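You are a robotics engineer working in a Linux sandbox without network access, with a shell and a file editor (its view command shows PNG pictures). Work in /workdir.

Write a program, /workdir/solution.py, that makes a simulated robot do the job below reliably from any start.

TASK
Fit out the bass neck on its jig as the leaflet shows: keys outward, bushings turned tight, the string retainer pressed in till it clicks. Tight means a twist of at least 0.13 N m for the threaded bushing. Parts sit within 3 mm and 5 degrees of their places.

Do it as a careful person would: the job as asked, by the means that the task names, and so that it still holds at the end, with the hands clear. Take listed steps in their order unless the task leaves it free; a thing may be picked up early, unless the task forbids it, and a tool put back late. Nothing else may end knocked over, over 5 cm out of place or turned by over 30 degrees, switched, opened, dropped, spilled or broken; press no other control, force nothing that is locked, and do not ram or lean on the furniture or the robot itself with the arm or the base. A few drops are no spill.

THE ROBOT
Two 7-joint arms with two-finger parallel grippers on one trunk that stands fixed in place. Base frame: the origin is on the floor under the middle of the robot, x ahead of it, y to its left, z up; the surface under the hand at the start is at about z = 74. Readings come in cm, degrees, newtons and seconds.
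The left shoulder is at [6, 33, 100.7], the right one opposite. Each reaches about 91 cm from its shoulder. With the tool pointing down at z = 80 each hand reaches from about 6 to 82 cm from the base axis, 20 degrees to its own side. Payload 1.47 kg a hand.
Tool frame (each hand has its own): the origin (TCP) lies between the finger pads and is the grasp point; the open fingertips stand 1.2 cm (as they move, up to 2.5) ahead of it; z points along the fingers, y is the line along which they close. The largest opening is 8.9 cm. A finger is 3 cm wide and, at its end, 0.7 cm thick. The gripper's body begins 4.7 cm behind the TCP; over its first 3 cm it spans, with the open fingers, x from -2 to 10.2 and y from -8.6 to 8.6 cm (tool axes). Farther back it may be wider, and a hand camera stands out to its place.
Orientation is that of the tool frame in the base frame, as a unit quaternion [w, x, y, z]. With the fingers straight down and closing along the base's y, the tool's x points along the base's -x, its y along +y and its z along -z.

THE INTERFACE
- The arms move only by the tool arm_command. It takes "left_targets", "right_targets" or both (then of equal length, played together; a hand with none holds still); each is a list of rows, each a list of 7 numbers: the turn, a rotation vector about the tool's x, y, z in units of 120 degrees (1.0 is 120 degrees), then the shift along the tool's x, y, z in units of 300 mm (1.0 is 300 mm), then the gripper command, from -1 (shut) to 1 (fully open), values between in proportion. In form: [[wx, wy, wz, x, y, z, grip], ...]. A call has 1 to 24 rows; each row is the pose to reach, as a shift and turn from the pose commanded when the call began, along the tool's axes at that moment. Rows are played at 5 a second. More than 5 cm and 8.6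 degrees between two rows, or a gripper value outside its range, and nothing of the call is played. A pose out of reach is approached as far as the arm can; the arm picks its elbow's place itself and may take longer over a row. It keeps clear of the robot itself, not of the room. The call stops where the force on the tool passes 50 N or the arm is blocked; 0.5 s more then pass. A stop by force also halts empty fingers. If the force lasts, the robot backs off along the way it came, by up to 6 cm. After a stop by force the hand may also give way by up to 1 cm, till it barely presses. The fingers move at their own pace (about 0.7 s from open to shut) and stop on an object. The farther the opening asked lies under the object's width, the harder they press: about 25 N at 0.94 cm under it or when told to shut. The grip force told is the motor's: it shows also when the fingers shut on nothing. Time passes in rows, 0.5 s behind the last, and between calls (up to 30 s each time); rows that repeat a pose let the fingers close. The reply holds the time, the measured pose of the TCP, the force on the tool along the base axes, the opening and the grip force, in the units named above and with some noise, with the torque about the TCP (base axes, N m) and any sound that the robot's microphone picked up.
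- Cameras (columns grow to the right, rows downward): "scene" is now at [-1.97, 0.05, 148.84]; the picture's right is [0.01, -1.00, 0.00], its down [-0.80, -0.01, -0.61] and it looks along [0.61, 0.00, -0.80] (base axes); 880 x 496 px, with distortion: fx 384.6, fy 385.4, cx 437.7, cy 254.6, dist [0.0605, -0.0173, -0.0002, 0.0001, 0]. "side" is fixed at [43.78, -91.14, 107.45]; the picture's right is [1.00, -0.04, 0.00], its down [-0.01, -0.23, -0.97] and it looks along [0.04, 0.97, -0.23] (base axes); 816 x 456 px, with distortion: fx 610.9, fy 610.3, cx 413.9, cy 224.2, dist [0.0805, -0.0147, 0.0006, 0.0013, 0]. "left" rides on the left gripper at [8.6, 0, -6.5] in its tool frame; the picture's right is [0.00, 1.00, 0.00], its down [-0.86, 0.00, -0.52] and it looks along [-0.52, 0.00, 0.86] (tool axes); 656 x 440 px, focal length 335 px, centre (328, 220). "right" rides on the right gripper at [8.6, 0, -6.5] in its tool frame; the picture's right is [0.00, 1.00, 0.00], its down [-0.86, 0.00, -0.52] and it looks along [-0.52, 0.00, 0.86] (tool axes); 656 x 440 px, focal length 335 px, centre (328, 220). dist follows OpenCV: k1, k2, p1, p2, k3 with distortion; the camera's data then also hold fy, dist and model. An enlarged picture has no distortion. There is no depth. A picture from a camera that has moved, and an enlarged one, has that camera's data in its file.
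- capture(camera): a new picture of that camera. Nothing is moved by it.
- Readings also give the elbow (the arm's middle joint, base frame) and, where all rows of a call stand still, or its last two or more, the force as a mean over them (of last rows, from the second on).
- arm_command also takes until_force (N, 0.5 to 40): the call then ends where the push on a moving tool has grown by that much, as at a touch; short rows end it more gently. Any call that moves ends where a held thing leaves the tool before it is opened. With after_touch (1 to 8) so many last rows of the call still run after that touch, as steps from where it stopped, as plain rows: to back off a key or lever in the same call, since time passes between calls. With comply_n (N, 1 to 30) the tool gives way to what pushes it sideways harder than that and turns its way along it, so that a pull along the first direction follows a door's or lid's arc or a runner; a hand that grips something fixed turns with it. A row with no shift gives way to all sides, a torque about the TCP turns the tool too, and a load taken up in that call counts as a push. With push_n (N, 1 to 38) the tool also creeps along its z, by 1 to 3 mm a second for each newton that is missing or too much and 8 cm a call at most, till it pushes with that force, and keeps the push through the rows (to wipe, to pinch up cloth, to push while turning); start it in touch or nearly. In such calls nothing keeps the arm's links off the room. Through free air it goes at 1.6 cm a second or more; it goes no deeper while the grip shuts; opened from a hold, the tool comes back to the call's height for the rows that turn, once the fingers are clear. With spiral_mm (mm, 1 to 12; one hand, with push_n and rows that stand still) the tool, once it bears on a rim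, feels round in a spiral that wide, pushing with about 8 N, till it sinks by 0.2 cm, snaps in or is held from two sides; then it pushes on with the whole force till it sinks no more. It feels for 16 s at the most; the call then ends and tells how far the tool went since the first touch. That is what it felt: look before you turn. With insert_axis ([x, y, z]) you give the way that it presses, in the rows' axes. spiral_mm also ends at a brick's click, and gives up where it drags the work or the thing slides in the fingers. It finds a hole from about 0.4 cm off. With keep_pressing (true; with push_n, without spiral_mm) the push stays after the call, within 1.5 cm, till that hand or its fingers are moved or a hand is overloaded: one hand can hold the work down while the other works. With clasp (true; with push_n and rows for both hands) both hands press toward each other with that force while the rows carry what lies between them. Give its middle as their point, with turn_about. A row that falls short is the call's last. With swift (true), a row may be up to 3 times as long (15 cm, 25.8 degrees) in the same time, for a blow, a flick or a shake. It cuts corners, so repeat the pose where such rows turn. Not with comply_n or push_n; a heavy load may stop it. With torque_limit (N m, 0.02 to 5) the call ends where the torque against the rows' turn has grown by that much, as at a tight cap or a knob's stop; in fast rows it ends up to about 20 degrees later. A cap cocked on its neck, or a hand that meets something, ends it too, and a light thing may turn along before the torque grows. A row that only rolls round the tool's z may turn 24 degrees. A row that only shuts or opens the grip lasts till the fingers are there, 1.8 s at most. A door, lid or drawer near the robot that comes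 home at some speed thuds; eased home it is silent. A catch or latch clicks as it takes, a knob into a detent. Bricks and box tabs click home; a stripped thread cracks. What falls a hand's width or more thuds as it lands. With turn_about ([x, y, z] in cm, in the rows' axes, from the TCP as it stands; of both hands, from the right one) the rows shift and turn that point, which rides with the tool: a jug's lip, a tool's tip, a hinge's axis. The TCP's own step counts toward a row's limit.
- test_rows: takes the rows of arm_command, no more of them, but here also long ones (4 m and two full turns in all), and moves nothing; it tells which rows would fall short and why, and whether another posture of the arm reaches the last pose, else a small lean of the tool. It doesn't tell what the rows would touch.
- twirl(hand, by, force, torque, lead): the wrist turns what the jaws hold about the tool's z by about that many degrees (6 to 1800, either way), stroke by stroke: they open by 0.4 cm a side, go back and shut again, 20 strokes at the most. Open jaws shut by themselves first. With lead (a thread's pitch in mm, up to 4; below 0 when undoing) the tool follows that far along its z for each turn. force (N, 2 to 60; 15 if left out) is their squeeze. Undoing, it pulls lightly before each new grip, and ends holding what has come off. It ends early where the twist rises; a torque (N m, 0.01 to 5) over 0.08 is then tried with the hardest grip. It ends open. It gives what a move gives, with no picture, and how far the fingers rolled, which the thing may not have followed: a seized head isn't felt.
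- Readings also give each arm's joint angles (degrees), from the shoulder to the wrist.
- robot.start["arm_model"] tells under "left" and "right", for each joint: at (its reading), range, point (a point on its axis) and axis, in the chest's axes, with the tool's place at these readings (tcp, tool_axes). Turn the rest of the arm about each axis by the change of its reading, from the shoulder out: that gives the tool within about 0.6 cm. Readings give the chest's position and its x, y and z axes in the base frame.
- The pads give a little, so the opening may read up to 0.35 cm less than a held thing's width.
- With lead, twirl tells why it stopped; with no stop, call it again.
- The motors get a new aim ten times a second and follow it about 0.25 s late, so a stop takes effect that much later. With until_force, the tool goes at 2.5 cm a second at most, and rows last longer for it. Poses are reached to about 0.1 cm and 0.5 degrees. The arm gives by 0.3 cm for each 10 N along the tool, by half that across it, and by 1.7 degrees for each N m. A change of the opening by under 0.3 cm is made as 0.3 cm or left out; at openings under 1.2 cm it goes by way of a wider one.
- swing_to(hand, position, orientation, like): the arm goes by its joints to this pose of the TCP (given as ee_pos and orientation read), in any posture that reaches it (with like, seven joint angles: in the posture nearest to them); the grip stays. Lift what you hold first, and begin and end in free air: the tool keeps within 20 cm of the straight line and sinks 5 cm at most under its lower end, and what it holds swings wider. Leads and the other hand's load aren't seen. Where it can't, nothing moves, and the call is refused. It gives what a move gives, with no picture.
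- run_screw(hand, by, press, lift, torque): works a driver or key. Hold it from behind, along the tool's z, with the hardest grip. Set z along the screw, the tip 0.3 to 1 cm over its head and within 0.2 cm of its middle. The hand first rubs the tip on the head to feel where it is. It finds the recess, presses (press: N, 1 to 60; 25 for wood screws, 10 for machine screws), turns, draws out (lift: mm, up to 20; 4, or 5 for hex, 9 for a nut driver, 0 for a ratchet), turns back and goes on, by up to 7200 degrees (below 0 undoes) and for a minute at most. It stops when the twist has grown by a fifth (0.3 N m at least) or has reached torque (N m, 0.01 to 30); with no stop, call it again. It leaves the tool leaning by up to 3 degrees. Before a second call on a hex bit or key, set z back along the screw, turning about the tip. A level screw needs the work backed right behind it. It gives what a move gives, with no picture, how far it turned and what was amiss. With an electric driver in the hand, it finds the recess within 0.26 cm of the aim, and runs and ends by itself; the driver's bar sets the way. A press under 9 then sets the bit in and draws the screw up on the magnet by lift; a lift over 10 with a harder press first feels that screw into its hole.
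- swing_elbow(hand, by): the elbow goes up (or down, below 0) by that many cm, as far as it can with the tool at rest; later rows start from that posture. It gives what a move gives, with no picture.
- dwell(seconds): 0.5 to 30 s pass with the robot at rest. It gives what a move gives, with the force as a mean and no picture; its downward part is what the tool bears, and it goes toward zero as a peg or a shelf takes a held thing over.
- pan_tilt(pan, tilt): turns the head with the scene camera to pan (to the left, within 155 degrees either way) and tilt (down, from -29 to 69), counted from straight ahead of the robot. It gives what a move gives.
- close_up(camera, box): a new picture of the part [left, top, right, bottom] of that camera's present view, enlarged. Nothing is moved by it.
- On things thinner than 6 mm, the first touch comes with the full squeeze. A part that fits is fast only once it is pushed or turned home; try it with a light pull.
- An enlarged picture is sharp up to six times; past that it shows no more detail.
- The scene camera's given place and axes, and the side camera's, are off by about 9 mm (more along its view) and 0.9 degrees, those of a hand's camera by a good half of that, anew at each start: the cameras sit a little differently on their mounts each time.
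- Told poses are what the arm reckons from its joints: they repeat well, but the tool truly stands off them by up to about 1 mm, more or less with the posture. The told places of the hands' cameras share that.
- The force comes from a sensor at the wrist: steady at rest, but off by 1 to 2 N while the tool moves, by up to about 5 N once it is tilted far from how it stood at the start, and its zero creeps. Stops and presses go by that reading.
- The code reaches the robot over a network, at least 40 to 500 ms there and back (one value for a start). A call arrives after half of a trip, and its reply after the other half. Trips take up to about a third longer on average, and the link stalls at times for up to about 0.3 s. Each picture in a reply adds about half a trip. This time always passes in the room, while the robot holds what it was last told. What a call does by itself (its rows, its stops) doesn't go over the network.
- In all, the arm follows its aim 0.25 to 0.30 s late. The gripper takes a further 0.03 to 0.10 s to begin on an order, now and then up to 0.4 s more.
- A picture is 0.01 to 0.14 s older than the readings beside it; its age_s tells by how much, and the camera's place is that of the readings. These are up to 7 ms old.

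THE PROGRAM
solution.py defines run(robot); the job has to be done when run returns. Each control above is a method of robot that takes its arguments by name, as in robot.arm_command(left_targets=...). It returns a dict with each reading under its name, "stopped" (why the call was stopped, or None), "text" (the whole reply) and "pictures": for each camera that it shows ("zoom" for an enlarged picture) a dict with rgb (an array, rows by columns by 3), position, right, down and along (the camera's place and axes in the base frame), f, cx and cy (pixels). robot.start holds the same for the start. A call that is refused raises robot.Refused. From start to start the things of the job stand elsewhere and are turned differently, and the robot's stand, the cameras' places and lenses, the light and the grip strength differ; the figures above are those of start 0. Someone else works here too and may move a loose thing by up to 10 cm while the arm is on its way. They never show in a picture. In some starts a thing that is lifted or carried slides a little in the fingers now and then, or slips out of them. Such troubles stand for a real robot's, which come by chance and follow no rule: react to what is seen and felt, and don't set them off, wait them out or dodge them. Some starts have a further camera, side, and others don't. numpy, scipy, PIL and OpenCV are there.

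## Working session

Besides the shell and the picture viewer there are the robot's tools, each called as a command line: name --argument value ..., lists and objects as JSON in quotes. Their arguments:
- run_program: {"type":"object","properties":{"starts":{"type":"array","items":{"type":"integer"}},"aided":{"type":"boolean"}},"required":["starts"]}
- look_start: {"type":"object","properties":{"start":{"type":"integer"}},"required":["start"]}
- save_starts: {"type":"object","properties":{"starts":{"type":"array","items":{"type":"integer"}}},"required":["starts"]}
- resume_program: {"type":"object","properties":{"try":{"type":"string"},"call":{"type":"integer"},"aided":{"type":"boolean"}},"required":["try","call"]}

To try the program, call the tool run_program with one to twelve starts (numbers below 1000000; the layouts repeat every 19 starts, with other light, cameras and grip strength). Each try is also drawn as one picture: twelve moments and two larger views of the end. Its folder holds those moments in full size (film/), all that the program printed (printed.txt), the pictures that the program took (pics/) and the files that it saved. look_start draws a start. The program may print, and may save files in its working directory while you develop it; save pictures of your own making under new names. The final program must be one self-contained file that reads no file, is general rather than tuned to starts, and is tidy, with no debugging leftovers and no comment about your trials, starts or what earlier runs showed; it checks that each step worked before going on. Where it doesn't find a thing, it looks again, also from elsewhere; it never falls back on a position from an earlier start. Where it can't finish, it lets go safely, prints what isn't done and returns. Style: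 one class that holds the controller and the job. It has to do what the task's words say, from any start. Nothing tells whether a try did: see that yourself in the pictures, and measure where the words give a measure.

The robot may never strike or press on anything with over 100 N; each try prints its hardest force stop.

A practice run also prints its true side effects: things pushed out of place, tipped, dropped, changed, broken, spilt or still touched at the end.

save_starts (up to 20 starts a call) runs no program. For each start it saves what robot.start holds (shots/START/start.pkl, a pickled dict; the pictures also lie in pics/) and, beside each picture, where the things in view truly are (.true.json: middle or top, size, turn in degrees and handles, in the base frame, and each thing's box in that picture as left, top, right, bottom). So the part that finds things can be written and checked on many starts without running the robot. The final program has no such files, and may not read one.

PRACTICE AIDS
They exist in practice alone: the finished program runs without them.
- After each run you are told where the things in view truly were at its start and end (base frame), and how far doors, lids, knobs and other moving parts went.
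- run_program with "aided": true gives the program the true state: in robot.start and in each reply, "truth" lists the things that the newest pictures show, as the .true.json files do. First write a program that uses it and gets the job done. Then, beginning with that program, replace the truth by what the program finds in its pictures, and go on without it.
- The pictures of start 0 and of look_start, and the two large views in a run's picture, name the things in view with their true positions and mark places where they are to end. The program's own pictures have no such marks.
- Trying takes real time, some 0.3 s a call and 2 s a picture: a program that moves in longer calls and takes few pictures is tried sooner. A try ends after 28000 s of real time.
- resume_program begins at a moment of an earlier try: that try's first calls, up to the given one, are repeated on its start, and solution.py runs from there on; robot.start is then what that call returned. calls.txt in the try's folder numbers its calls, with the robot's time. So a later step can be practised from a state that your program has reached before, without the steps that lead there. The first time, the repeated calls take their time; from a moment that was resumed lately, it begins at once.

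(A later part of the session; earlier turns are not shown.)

View /workdir/runs/001_start0/pics/001_zoom.png

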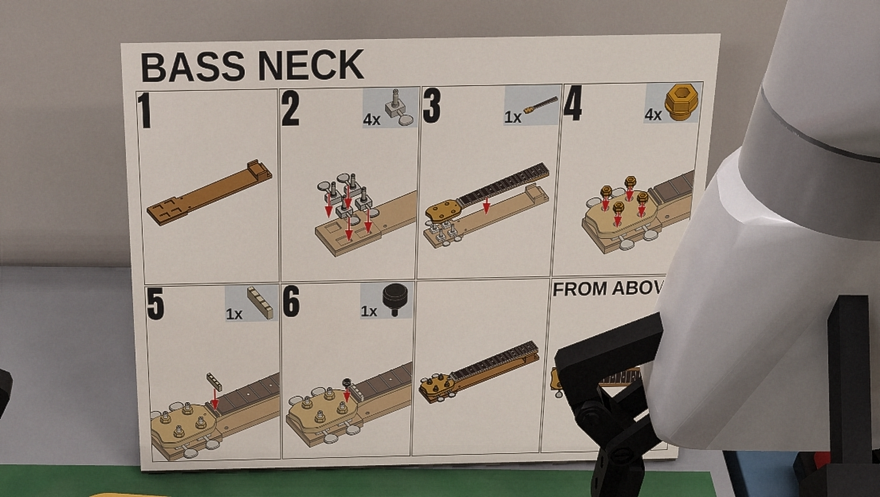

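View /workdir/runs/001_start0/pics/002_zoom.png

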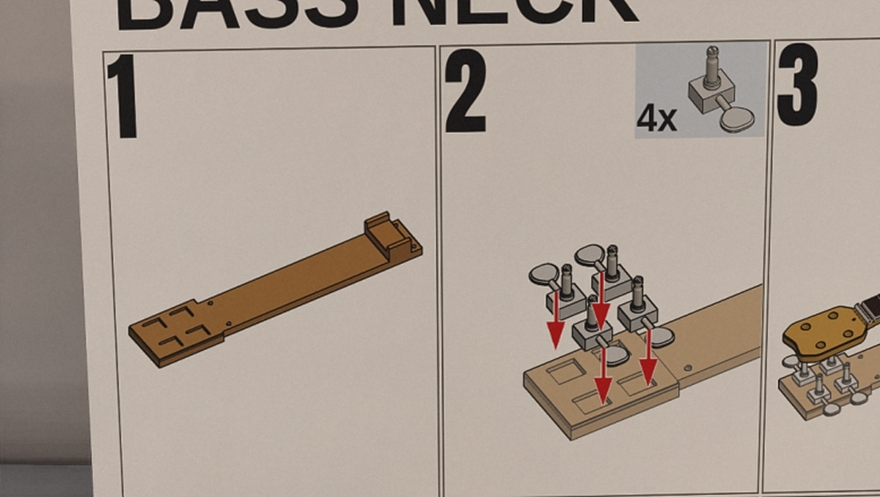

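View /workdir/runs/001_start0/pics/003_zoom.png

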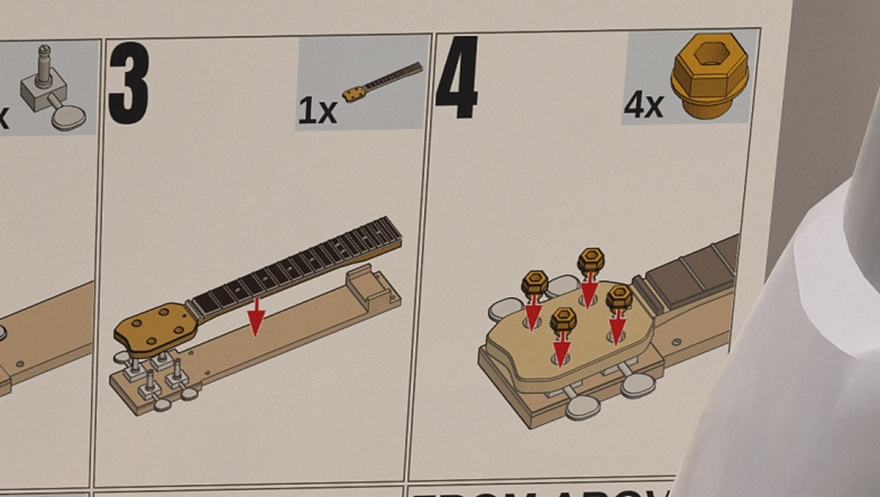

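View /workdir/runs/001_start0/pics/004_zoom.png

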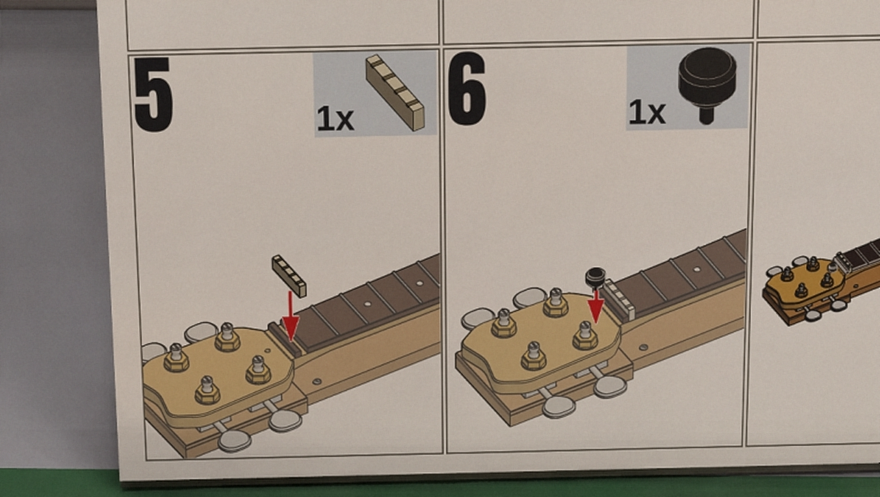

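View /workdir/runs/001_start0/pics/006_zoom.png

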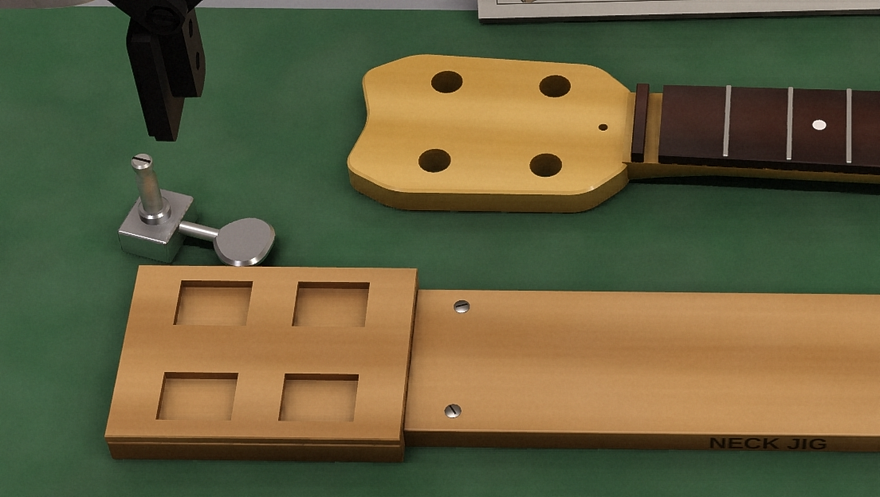

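View /workdir/runs/001_start0/film.png

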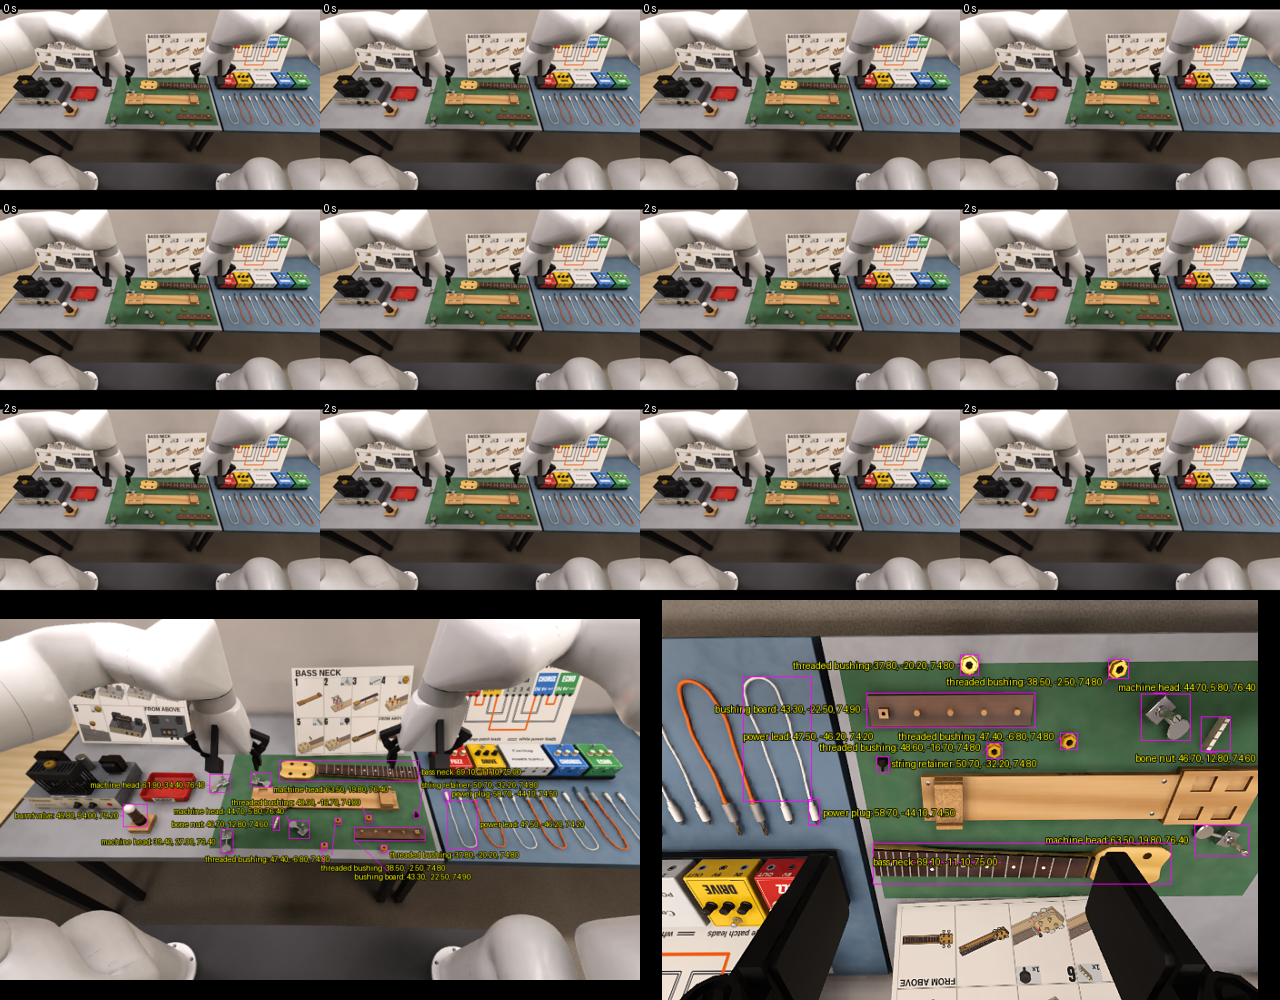

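```bash
cd /workdir; cat > ov.py <<'EOF'
import pickle, numpy as np, json, glob
from PIL import Image, ImageDraw
ims=[]
for s in range(19):
    d=pickle.load(open(f'shots/{s}/start.pkl','rb'))
    im=Image.fromarray(d['pictures']['scene']['rgb']).crop((200,120,680,380)).resize((720,390),Image.LANCZOS)
    ImageDraw.Draw(im).text((5,5),str(s),fill=(255,255,0))
    ims.append(im)
    print(s, list(d['pictures']), d['left_ee_pos'], d['right_ee_pos'], d['chest position'], d['head pan, tilt'], d['pictures']['scene']['position'])
    T={}
    for f in glob.glob(f'shots/{s}/pics/*.true.json'):
        for t in json.load(open(f))['things']:
            T[(t['name'],tuple(t['centre']))]=t
    for k in sorted(T):
        t=T[k]
        if t['name'] in('machine head','bass neck','bone nut','threaded bushing','string retainer','bushing board'):
            print('    ',t['name'],t['centre'],t.get('size'),t.get('yaw'),t.get('tilt'))
for k in range(0,19,6):
    W=Image.new('RGB',(1440,1170))
    for i,im in enumerate(ims[k:k+6]): W.paste(im,((i%2)*720,(i//2)*390))
    W.save(f'pics/ov{k//6}.png')
EOF
python3 ov.py
```

```text
0 ['scene', 'right', 'left', 'side'] [42.6, 18.07, 104.87] [41.19, -21.02, 107.41] [0.01, 0.02, 100.68] [0.4, 52.7] [-1.9700e+00  5.0000e-02  1.4884e+02]
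     bass neck [69.1, -11.1, 75.0] [49.5, 8.8, 2.1] -92.0 0
     bone nut [46.7, 12.8, 74.6] [0.6, 4.4, 1.2] -101.0 0
     bushing board [43.3, -22.5, 74.9] [21.0, 4.0, 1.8] -90.0 0
     machine head [39.4, 27.0, 76.4] [3.0, 6.6, 4.8] -82.0 0
     machine head [44.7, 5.8, 76.4] [3.0, 6.6, 4.8] 143.0 0
     machine head [61.9, 34.4, 76.4] [3.0, 6.6, 4.8] -137.0 0
     machine head [63.5, 19.8, 76.4] [3.0, 6.6, 4.8] -17.0 0
     string retainer [50.7, -32.2, 74.8] [1.6, 1.6, 2.0] -6.0 90
     threaded bushing [37.8, -20.2, 74.8] [1.9, 2.0, 1.6] 78.0 0
     threaded bushing [38.5, -2.5, 74.8] [1.9, 2.0, 1.6] -157.0 0
     threaded bushing [47.4, -6.8, 74.8] [1.9, 2.0, 1.6] 141.0 0
     threaded bushing [48.6, -16.7, 74.8] [1.9, 2.0, 1.6] -25.0 0
1 ['scene', 'right', 'left', 'side'] [43.44, 15.94, 104.8] [45.76, -32.27, 105.08] [0.02, 0.0, 100.71] [-0.3, 50.6] [-1.7400e+00 -5.0000e-02  1.4914e+02]
     bass neck [78.3, -3.8, 75.0] [49.5, 8.8, 2.1] -98.0 0
     bone nut [68.6, -13.7, 74.6] [0.6, 4.4, 1.2] -3.0 0
     bushing board [48.3, -27.5, 74.9] [21.0, 4.0, 1.8] -90.0 0
     machine head [44.2, 2.0, 76.4] [3.0, 6.6, 4.8] 81.0 0
     machine head [46.9, 13.3, 76.4] [3.0, 6.6, 4.8] 82.0 0
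     machine head [53.3, 1.8, 76.4] [3.0, 6.6, 4.8] -98.0 0
     machine head [54.5, 28.4, 76.4] [3.0, 6.6, 4.8] 121.0 0
     string retainer [41.5, -31.0, 74.8] [1.6, 1.6, 2.0] -127.0 90
     threaded bushing [45.0, -10.9, 74.8] [1.9, 2.0, 1.6] -85.0 0
     threaded bushing [54.5, -28.1, 74.8] [1.9, 2.0, 1.6] -57.0 0
     threaded bushing [54.8, -13.6, 74.8] [1.9, 2.0, 1.6] -106.0 0
     threaded bushing [67.6, -28.6, 74.8] [1.9, 2.0, 1.6] 3.0 0
2 ['scene', 'right', 'left', 'side'] [44.62, 36.7, 108.06] [45.14, -10.2, 101.41] [-0.01, -0.01, 100.72] [6.6, 54.5] [ -2.25   0.93 148.58]
     bass neck [67.3, 5.9, 75.0] [49.5, 8.8, 2.1] 100.0 0
     bone nut [32.2, 16.1, 74.6] [0.6, 4.4, 1.2] -3.0 0
     bushing board [41.6, -11.3, 74.9] [21.0, 4.0, 1.8] -91.0 0
     machine head [38.8, 17.0, 76.4] [3.0, 6.6, 4.8] -132.0 0
     machine head [38.9, 27.5, 76.4] [3.0, 6.6, 4.8] 72.0 0
     machine head [40.3, 37.7, 76.4] [3.0, 6.6, 4.8] 179.0 0
     machine head [43.9, 3.1, 76.4] [3.0, 6.6, 4.8] -79.0 0
     string retainer [37.2, 4.9, 74.8] [1.6, 1.6, 2.0] 154.0 90
     threaded bushing [32.0, 10.2, 74.8] [1.9, 2.0, 1.6] 80.0 0
     threaded bushing [32.9, -0.8, 74.8] [1.9, 2.0, 1.6] 110.0 0
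     threaded bushing [36.6, -17.6, 74.8] [1.9, 2.0, 1.6] -109.0 0
     threaded bushing [42.8, -3.5, 75.7] [1.9, 2.0, 1.6] -110.0 8
3 ['scene', 'right', 'left', 'side'] [43.59, 15.55, 104.66] [38.21, -26.02, 107.65] [0.01, -0.0, 100.7] [-6.0, 51.0] [ -1.84  -0.88 149.08]
     bass neck [74.4, -9.9, 75.0] [49.5, 8.8, 2.1] -86.0 0
     bone nut [46.9, 19.2, 74.6] [0.6, 4.4, 1.2] -6.0 0
     bushing board [48.3, -27.5, 74.9] [21.0, 4.0, 1.8] -90.0 0
     machine head [47.6, -11.4, 76.4] [3.0, 6.6, 4.8] 22.0 0
     machine head [51.8, 12.9, 76.4] [3.0, 6.6, 4.8] -158.0 0
     machine head [55.1, 27.9, 76.4] [3.0, 6.6, 4.8] -173.0 0
     machine head [55.3, 0.5, 76.4] [3.0, 6.6, 4.8] -168.0 0
     string retainer [42.8, -24.7, 74.8] [1.6, 1.6, 2.0] -176.0 90
     threaded bushing [45.9, 6.9, 74.8] [1.9, 2.0, 1.6] -126.0 0
     threaded bushing [53.4, -11.0, 74.8] [1.9, 2.0, 1.6] 10.0 0
     threaded bushing [53.8, -25.0, 74.8] [1.9, 2.0, 1.6] 168.0 0
     threaded bushing [61.7, -38.9, 74.8] [1.9, 2.0, 1.6] 164.0 0
4 ['scene', 'right', 'left', 'side'] [42.33, 18.74, 104.19] [42.51, -18.29, 104.68] [0.01, -0.0, 100.71] [-4.5, 50.9] [ -1.81  -0.67 149.11]
     bass neck [77.1, -2.1, 75.0] [49.5, 8.8, 2.1] -96.0 0
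     bone nut [67.8, -1.3, 74.6] [0.6, 4.4, 1.2] -17.0 0
     bushing board [48.3, -27.5, 74.9] [21.0, 4.0, 1.8] -90.0 0
     machine head [43.2, -16.5, 76.4] [3.0, 6.6, 4.8] -178.0 0
     machine head [45.0, 18.5, 76.4] [3.0, 6.6, 4.8] 161.0 0
     machine head [52.4, -2.2, 76.4] [3.0, 6.6, 4.8] -95.0 0
     machine head [59.6, 24.8, 76.4] [3.0, 6.6, 4.8] -148.0 0
     string retainer [46.0, -7.7, 74.8] [1.6, 1.6, 2.0] -157.0 90
     threaded bushing [43.4, -37.1, 74.8] [1.9, 2.0, 1.6] 152.0 0
     threaded bushing [45.6, -2.1, 74.8] [1.9, 2.0, 1.6] 36.0 0
     threaded bushing [51.8, -10.0, 74.8] [1.9, 2.0, 1.6] 148.0 0
     threaded bushing [66.4, -11.1, 74.8] [1.9, 2.0, 1.6] 128.0 0
5 ['scene', 'right', 'left', 'side'] [37.33, 11.86, 108.09] [46.13, -28.9, 102.92] [0.01, -0.0, 100.69] [-6.9, 54.3] [ -2.23  -0.96 148.62]
     bass neck [74.6, 8.4, 75.0] [49.5, 8.8, 2.1] 96.0 0
     bone nut [40.2, 5.5, 74.6] [0.6, 4.4, 1.2] -152.0 0
     bushing board [43.3, -22.5, 74.9] [21.0, 4.0, 1.8] -90.0 0
     machine head [41.4, 14.9, 76.4] [3.0, 6.6, 4.8] 116.0 0
     machine head [48.7, 7.3, 76.4] [3.0, 6.6, 4.8] -71.0 0
     machine head [50.3, -6.4, 76.4] [3.0, 6.6, 4.8] 18.0 0
     machine head [63.1, -4.6, 76.4] [3.0, 6.6, 4.8] 156.0 0
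     string retainer [36.9, -17.7, 74.8] [1.6, 1.6, 2.0] 126.0 90
     threaded bushing [38.2, -31.6, 74.8] [1.9, 2.0, 1.6] 101.0 0
     threaded bushing [38.3, -6.3, 74.8] [1.9, 2.0, 1.6] -3.0 0
     threaded bushing [58.2, -33.3, 74.8] [1.9, 2.0, 1.6] 30.0 0
     threaded bushing [63.7, -24.2, 74.8] [1.9, 2.0, 1.6] -96.0 0
6 ['scene', 'right', 'left', 'side'] [42.66, 17.9, 106.32] [44.1, -13.9, 103.75] [-0.01, 0.01, 100.7] [-10.0, 54.6] [ -2.32  -1.38 148.57]
     bass neck [74.7, -3.5, 75.0] [49.5, 8.8, 2.1] -85.0 0
     bone nut [37.7, -26.1, 74.6] [0.6, 4.4, 1.2] -132.0 0
     bushing board [43.3, -27.5, 74.9] [21.0, 4.0, 1.8] -90.0 0
     machine head [39.8, 15.6, 76.4] [3.0, 6.6, 4.8] 24.0 0
     machine head [44.8, 31.4, 76.4] [3.0, 6.6, 4.8] -106.0 0
     machine head [47.5, 23.6, 76.4] [3.0, 6.6, 4.8] -69.0 0
     machine head [48.6, -7.2, 76.4] [3.0, 6.6, 4.8] 128.0 0
     string retainer [63.7, -24.4, 74.8] [1.6, 1.6, 2.0] -166.0 90
     threaded bushing [36.1, -38.3, 74.8] [1.9, 2.0, 1.6] -58.0 0
     threaded bushing [40.8, -9.1, 74.8] [1.9, 2.0, 1.6] 153.0 0
     threaded bushing [43.0, -1.1, 74.8] [1.9, 2.0, 1.6] -83.0 0
     threaded bushing [48.6, 4.5, 74.8] [1.9, 2.0, 1.6] -39.0 0
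7 ['scene', 'right', 'left', 'side'] [40.57, 22.24, 102.7] [37.33, -11.79, 109.06] [0.0, -0.01, 100.7] [3.2, 48.0] [ -1.48   0.49 149.54]
     bass neck [86.3, -5.7, 75.0] [49.5, 8.8, 2.1] -82.0 0
     bone nut [64.4, -22.6, 74.6] [0.6, 4.4, 1.2] 70.0 0
     bushing board [58.5, -22.7, 74.9] [21.0, 4.0, 1.8] -90.0 0
     machine head [53.3, 2.7, 76.4] [3.0, 6.6, 4.8] -1.0 0
     machine head [60.1, 20.3, 76.4] [3.0, 6.6, 4.8] 16.0 0
     machine head [60.8, 7.0, 76.4] [3.0, 6.6, 4.8] -75.0 0
     machine head [61.5, -3.1, 76.4] [3.0, 6.6, 4.8] 159.0 0
     string retainer [55.8, -6.5, 74.8] [1.6, 1.6, 2.0] -100.0 90
     threaded bushing [53.0, -26.2, 74.8] [1.9, 2.0, 1.6] 142.0 0
     threaded bushing [59.8, -15.6, 75.6] [1.9, 2.0, 1.6] 73.0 0
     threaded bushing [62.1, 13.3, 74.8] [1.9, 2.0, 1.6] 74.0 0
     threaded bushing [63.6, -9.6, 74.8] [1.9, 2.0, 1.6] 151.0 0
8 ['scene', 'right', 'left', 'side'] [40.76, 21.93, 104.39] [37.94, -9.71, 106.6] [0.0, 0.01, 100.69] [9.3, 60.7] [ -3.08   1.16 147.77]
     bass neck [58.6, 9.9, 75.0] [49.5, 8.8, 2.1] -85.0 0
     bone nut [47.8, 12.1, 74.6] [0.6, 4.4, 1.2] 134.0 0
     bushing board [28.3, -22.5, 74.9] [21.0, 4.0, 1.8] -90.0 0
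     machine head [22.4, -27.3, 76.4] [3.0, 6.6, 4.8] 11.0 0
     machine head [27.4, 20.3, 76.4] [3.0, 6.6, 4.8] 39.0 0
     machine head [29.3, 39.5, 76.4] [3.0, 6.6, 4.8] 32.0 0
     machine head [41.6, 26.5, 76.4] [3.0, 6.6, 4.8] 71.0 0
     string retainer [51.5, -25.6, 74.8] [1.6, 1.6, 2.0] -94.0 90
     threaded bushing [26.5, 7.3, 74.8] [1.9, 2.0, 1.6] -16.0 0
     threaded bushing [33.0, 7.4, 74.8] [1.9, 2.0, 1.6] -143.0 0
     threaded bushing [34.1, -8.7, 74.8] [1.9, 2.0, 1.6] 144.0 0
     threaded bushing [35.4, -28.7, 74.8] [1.9, 2.0, 1.6] 38.0 0
9 ['scene', 'right', 'left', 'side'] [37.45, 11.31, 107.48] [43.28, -16.43, 102.42] [-0.01, 0.01, 100.71] [7.2, 54.3] [ -2.24   1.01 148.62]
     bass neck [67.2, 0.2, 75.0] [49.5, 8.8, 2.1] -90.0 0
     bone nut [45.3, -20.2, 74.6] [0.6, 4.4, 1.2] 21.0 0
     bushing board [38.3, -27.5, 74.9] [21.0, 4.0, 1.8] -90.0 0
     machine head [35.3, 31.8, 76.4] [3.0, 6.6, 4.8] -71.0 0
     machine head [35.6, 2.1, 76.4] [3.0, 6.6, 4.8] -2.0 0
     machine head [40.6, 21.0, 76.4] [3.0, 6.6, 4.8] 91.0 0
     machine head [41.6, 14.3, 76.4] [3.0, 6.6, 4.8] -99.0 0
     string retainer [41.9, -10.9, 74.8] [1.6, 1.6, 2.0] -90.0 90
     threaded bushing [35.5, -6.1, 74.8] [1.9, 2.0, 1.6] -49.0 0
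     threaded bushing [43.8, -5.3, 74.8] [1.9, 2.0, 1.6] 49.0 0
     threaded bushing [57.5, -16.6, 74.8] [1.9, 2.0, 1.6] -36.0 0
     threaded bushing [58.7, -36.2, 74.8] [1.9, 2.0, 1.6] -169.0 0
10 ['scene', 'right', 'left', 'side'] [40.32, 32.6, 107.13] [38.18, -8.72, 106.75] [0.01, -0.03, 100.71] [13.1, 54.9] [ -2.45   1.81 148.53]
     bass neck [67.3, 11.4, 75.0] [49.5, 8.8, 2.1] -95.0 0
     bone nut [37.2, 5.7, 74.6] [0.6, 4.4, 1.2] 72.0 0
     bushing board [38.3, -12.5, 74.9] [21.0, 4.0, 1.8] -90.0 0
     machine head [34.2, 15.3, 76.4] [3.0, 6.6, 4.8] -164.0 0
     machine head [38.6, 23.2, 76.4] [3.0, 6.6, 4.8] 91.0 0
     machine head [39.4, 30.3, 76.4] [3.0, 6.6, 4.8] 45.0 0
     machine head [49.2, 39.4, 76.4] [3.0, 6.6, 4.8] 155.0 0
     string retainer [46.5, -3.5, 75.0] [1.6, 1.6, 2.0] -157.0 180
     threaded bushing [31.9, 27.2, 74.8] [1.9, 2.0, 1.6] -92.0 0
     threaded bushing [41.0, 11.0, 74.8] [1.9, 2.0, 1.6] 89.0 0
     threaded bushing [49.5, -21.7, 74.8] [1.9, 2.0, 1.6] 160.0 0
     threaded bushing [58.1, 14.7, 74.8] [1.9, 2.0, 1.6] -67.0 0
11 ['scene', 'right', 'left', 'side'] [54.87, 33.45, 102.46] [44.43, -13.02, 101.38] [0.0, -0.02, 100.7] [5.6, 51.9] [ -1.93   0.81 148.95]
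     bass neck [78.3, -4.2, 75.0] [49.5, 8.8, 2.1] 83.0 0
     bone nut [43.4, 17.5, 74.6] [0.6, 4.4, 1.2] -69.0 0
     bushing board [48.3, -22.5, 74.9] [21.0, 4.0, 1.8] -90.0 0
     machine head [49.1, 33.0, 76.4] [3.0, 6.6, 4.8] -70.0 0
     machine head [51.4, 8.2, 76.4] [3.0, 6.6, 4.8] 134.0 0
     machine head [57.0, 35.6, 76.4] [3.0, 6.6, 4.8] 161.0 0
     machine head [66.1, 29.6, 76.4] [3.0, 6.6, 4.8] 31.0 0
     string retainer [43.1, -8.0, 74.8] [1.6, 1.6, 2.0] 133.0 90
     threaded bushing [42.7, -28.1, 74.8] [1.9, 2.0, 1.6] 12.0 0
     threaded bushing [54.1, -11.2, 74.8] [1.9, 2.0, 1.6] 115.0 0
     threaded bushing [66.4, -31.8, 74.8] [1.9, 2.0, 1.6] -163.0 0
     threaded bushing [68.2, 1.1, 74.8] [1.9, 2.0, 1.6] 85.0 0
12 ['scene', 'right', 'left', 'side'] [43.25, 16.26, 104.97] [48.06, -23.63, 100.12] [0.0, -0.0, 100.67] [-4.9, 50.7] [ -1.56  -0.74 148.86]
     bass neck [78.5, 3.2, 75.0] [49.5, 8.8, 2.1] -93.0 0
     bone nut [50.9, 3.1, 74.6] [0.6, 4.4, 1.2] 159.0 0
     bushing board [48.3, -22.5, 74.9] [21.0, 4.0, 1.8] -90.0 0
     machine head [47.6, -4.9, 76.4] [3.0, 6.6, 4.8] 123.0 0
     machine head [48.6, 11.1, 76.4] [3.0, 6.6, 4.8] 119.0 0
     machine head [56.9, 29.8, 76.4] [3.0, 6.6, 4.8] -84.0 0
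     machine head [65.7, 23.5, 76.4] [3.0, 6.6, 4.8] -103.0 0
     string retainer [55.7, -19.2, 74.8] [1.6, 1.6, 2.0] 11.0 90
     threaded bushing [43.5, -31.2, 74.8] [1.9, 2.0, 1.6] 1.0 0
     threaded bushing [55.0, -2.2, 74.8] [1.9, 2.0, 1.6] 163.0 0
     threaded bushing [67.4, -22.6, 74.8] [1.9, 2.0, 1.6] -138.0 0
     threaded bushing [67.9, -10.1, 74.8] [1.9, 2.0, 1.6] 153.0 0
13 ['scene', 'right', 'left', 'side'] [37.65, 26.83, 108.82] [43.47, -15.91, 101.2] [-0.0, -0.01, 100.71] [8.5, 51.3] [ -1.91   1.24 149.05]
     bass neck [74.3, 26.0, 75.0] [49.5, 8.8, 2.1] -93.0 0
     bone nut [60.2, 38.2, 74.6] [0.6, 4.4, 1.2] 61.0 0
     bushing board [48.3, -12.5, 74.9] [21.0, 4.0, 1.8] -90.0 0
     machine head [47.5, 21.4, 76.4] [3.0, 6.6, 4.8] -115.0 0
     machine head [52.5, 47.1, 76.4] [3.0, 6.6, 4.8] -61.0 0
     machine head [54.1, 3.8, 76.4] [3.0, 6.6, 4.8] -88.0 0
     machine head [72.5, -4.0, 76.4] [3.0, 6.6, 4.8] 175.0 0
     string retainer [55.0, -22.7, 74.8] [1.6, 1.6, 2.0] -106.0 90
     threaded bushing [43.8, -19.2, 74.8] [1.9, 2.0, 1.6] 93.0 0
     threaded bushing [47.5, 13.0, 74.8] [1.9, 2.0, 1.6] 14.0 0
     threaded bushing [54.1, -15.5, 74.8] [1.9, 2.0, 1.6] 158.0 0
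     threaded bushing [64.8, -19.6, 74.8] [1.9, 2.0, 1.6] -168.0 0
14 ['scene', 'right', 'left', 'side'] [46.39, 27.96, 98.86] [44.33, -13.36, 99.16] [0.01, -0.01, 100.72] [-0.1, 51.1] [-1.8000e+00 -1.0000e-02  1.4907e+02]
     bass neck [76.1, -2.8, 75.0] [49.5, 8.8, 2.1] -83.0 0
     bone nut [53.0, -26.0, 74.6] [0.6, 4.4, 1.2] 177.0 0
     bushing board [48.3, -22.5, 74.9] [21.0, 4.0, 1.8] -90.0 0
     machine head [48.6, 24.3, 76.4] [3.0, 6.6, 4.8] -74.0 0
     machine head [49.9, -6.2, 76.4] [3.0, 6.6, 4.8] -158.0 0
     machine head [58.3, 37.5, 76.4] [3.0, 6.6, 4.8] 147.0 0
     machine head [67.4, 32.0, 76.4] [3.0, 6.6, 4.8] 143.0 0
     string retainer [52.8, 9.3, 74.8] [1.6, 1.6, 2.0] -13.0 90
     threaded bushing [41.5, -25.3, 74.8] [1.9, 2.0, 1.6] -155.0 0
     threaded bushing [43.7, -17.0, 74.8] [1.9, 2.0, 1.6] 20.0 0
     threaded bushing [54.6, 5.5, 74.8] [1.9, 2.0, 1.6] 169.0 0
     threaded bushing [57.9, -34.5, 74.8] [1.9, 2.0, 1.6] 21.0 0
15 ['scene', 'right', 'left', 'side'] [45.05, 10.54, 105.3] [40.03, -23.22, 109.8] [0.01, 0.02, 100.72] [6.1, 55.8] [ -2.39   0.84 148.41]
     bass neck [66.1, 2.1, 75.0] [49.5, 8.8, 2.1] 103.0 0
     bone nut [43.3, 0.3, 74.6] [0.6, 4.4, 1.2] -54.0 0
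     bushing board [38.3, -27.5, 74.9] [21.0, 4.0, 1.8] -90.0 0
     machine head [35.7, -1.3, 76.4] [3.0, 6.6, 4.8] 108.0 0
     machine head [37.2, 14.2, 76.4] [3.0, 6.6, 4.8] 147.0 0
     machine head [38.8, 32.7, 76.4] [3.0, 6.6, 4.8] 14.0 0
     machine head [40.4, 22.5, 76.4] [3.0, 6.6, 4.8] 82.0 0
     string retainer [45.8, -9.5, 74.8] [1.6, 1.6, 2.0] 156.0 90
     threaded bushing [40.4, -9.1, 74.8] [1.9, 2.0, 1.6] 45.0 0
     threaded bushing [43.4, -36.6, 74.8] [1.9, 2.0, 1.6] 177.0 0
     threaded bushing [43.7, -23.2, 74.8] [1.9, 2.0, 1.6] -125.0 0
     threaded bushing [44.3, -13.5, 74.8] [1.9, 2.0, 1.6] 132.0 0
16 ['scene', 'right', 'left', 'side'] [42.61, 18.02, 101.47] [56.75, -31.01, 99.87] [-0.0, 0.02, 100.71] [-3.6, 53.3] [ -1.87  -0.53 148.49]
     bass neck [71.3, -3.0, 75.0] [49.5, 8.8, 2.1] -94.0 0
     bone nut [62.3, -33.9, 74.6] [0.6, 4.4, 1.2] 73.0 0
     bushing board [43.3, -27.5, 74.9] [21.0, 4.0, 1.8] -90.0 0
     machine head [39.7, 3.1, 76.4] [3.0, 6.6, 4.8] 70.0 0
     machine head [41.2, -4.8, 76.4] [3.0, 6.6, 4.8] -12.0 0
     machine head [47.4, 7.3, 76.4] [3.0, 6.6, 4.8] -15.0 0
     machine head [48.4, 30.3, 76.4] [3.0, 6.6, 4.8] -43.0 0
     string retainer [49.8, -34.6, 74.8] [1.6, 1.6, 2.0] 56.0 90
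     threaded bushing [43.3, -12.5, 74.8] [1.9, 2.0, 1.6] 116.0 0
     threaded bushing [47.6, -13.1, 74.8] [1.9, 2.0, 1.6] 105.0 0
     threaded bushing [48.5, -0.1, 74.8] [1.9, 2.0, 1.6] 19.0 0
     threaded bushing [52.1, -40.3, 74.8] [1.9, 2.0, 1.6] -109.0 0
17 ['scene', 'right', 'left', 'side'] [43.98, 14.43, 101.96] [40.5, -22.37, 107.21] [0.01, 0.02, 100.71] [11.1, 56.4] [ -2.57   1.5  148.32]
     bass neck [62.7, 11.3, 75.0] [49.5, 8.8, 2.1] -87.0 0
     bone nut [42.0, 11.5, 74.6] [0.6, 4.4, 1.2] 15.0 0
     bushing board [38.3, -22.5, 74.9] [21.0, 4.0, 1.8] -90.0 0
     machine head [36.6, -2.9, 76.4] [3.0, 6.6, 4.8] 59.0 0
     machine head [38.0, 17.6, 76.4] [3.0, 6.6, 4.8] -2.0 0
     machine head [38.0, 33.4, 76.4] [3.0, 6.6, 4.8] 74.0 0
     machine head [51.6, 28.1, 76.4] [3.0, 6.6, 4.8] 69.0 0
     string retainer [32.1, -26.4, 74.8] [1.6, 1.6, 2.0] 47.0 90
     threaded bushing [44.6, 3.4, 74.8] [1.9, 2.0, 1.6] -99.0 0
     threaded bushing [45.3, -25.3, 74.8] [1.9, 2.0, 1.6] 136.0 0
     threaded bushing [59.5, -16.8, 74.8] [1.9, 2.0, 1.6] 60.0 0
     threaded bushing [61.7, -28.0, 74.8] [1.9, 2.0, 1.6] 135.0 0
18 ['scene', 'right', 'left', 'side'] [36.91, 13.04, 109.34] [38.09, -26.19, 106.32] [0.0, -0.0, 100.71] [6.7, 55.5] [ -2.37   0.92 148.45]
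     bass neck [66.6, -3.0, 75.0] [49.5, 8.8, 2.1] -85.0 0
     bone nut [44.2, -8.5, 74.6] [0.6, 4.4, 1.2] -18.0 0
     bushing board [38.3, -22.5, 74.9] [21.0, 4.0, 1.8] -90.0 0
     machine head [32.8, 11.3, 76.4] [3.0, 6.6, 4.8] 156.0 0
     machine head [36.5, 29.5, 76.4] [3.0, 6.6, 4.8] -155.0 0
     machine head [38.1, 2.5, 76.4] [3.0, 6.6, 4.8] -26.0 0
     machine head [39.0, 13.3, 76.4] [3.0, 6.6, 4.8] -177.0 0
     string retainer [48.8, -34.9, 74.8] [1.6, 1.6, 2.0] -120.0 90
     threaded bushing [33.6, -23.9, 74.8] [1.9, 2.0, 1.6] 33.0 0
     threaded bushing [36.1, -7.3, 74.8] [1.9, 2.0, 1.6] -69.0 0
     threaded bushing [44.5, -20.8, 74.8] [1.9, 2.0, 1.6] 55.0 0
     threaded bushing [47.0, -29.8, 74.8] [1.9, 2.0, 1.6] 72.0 0
```

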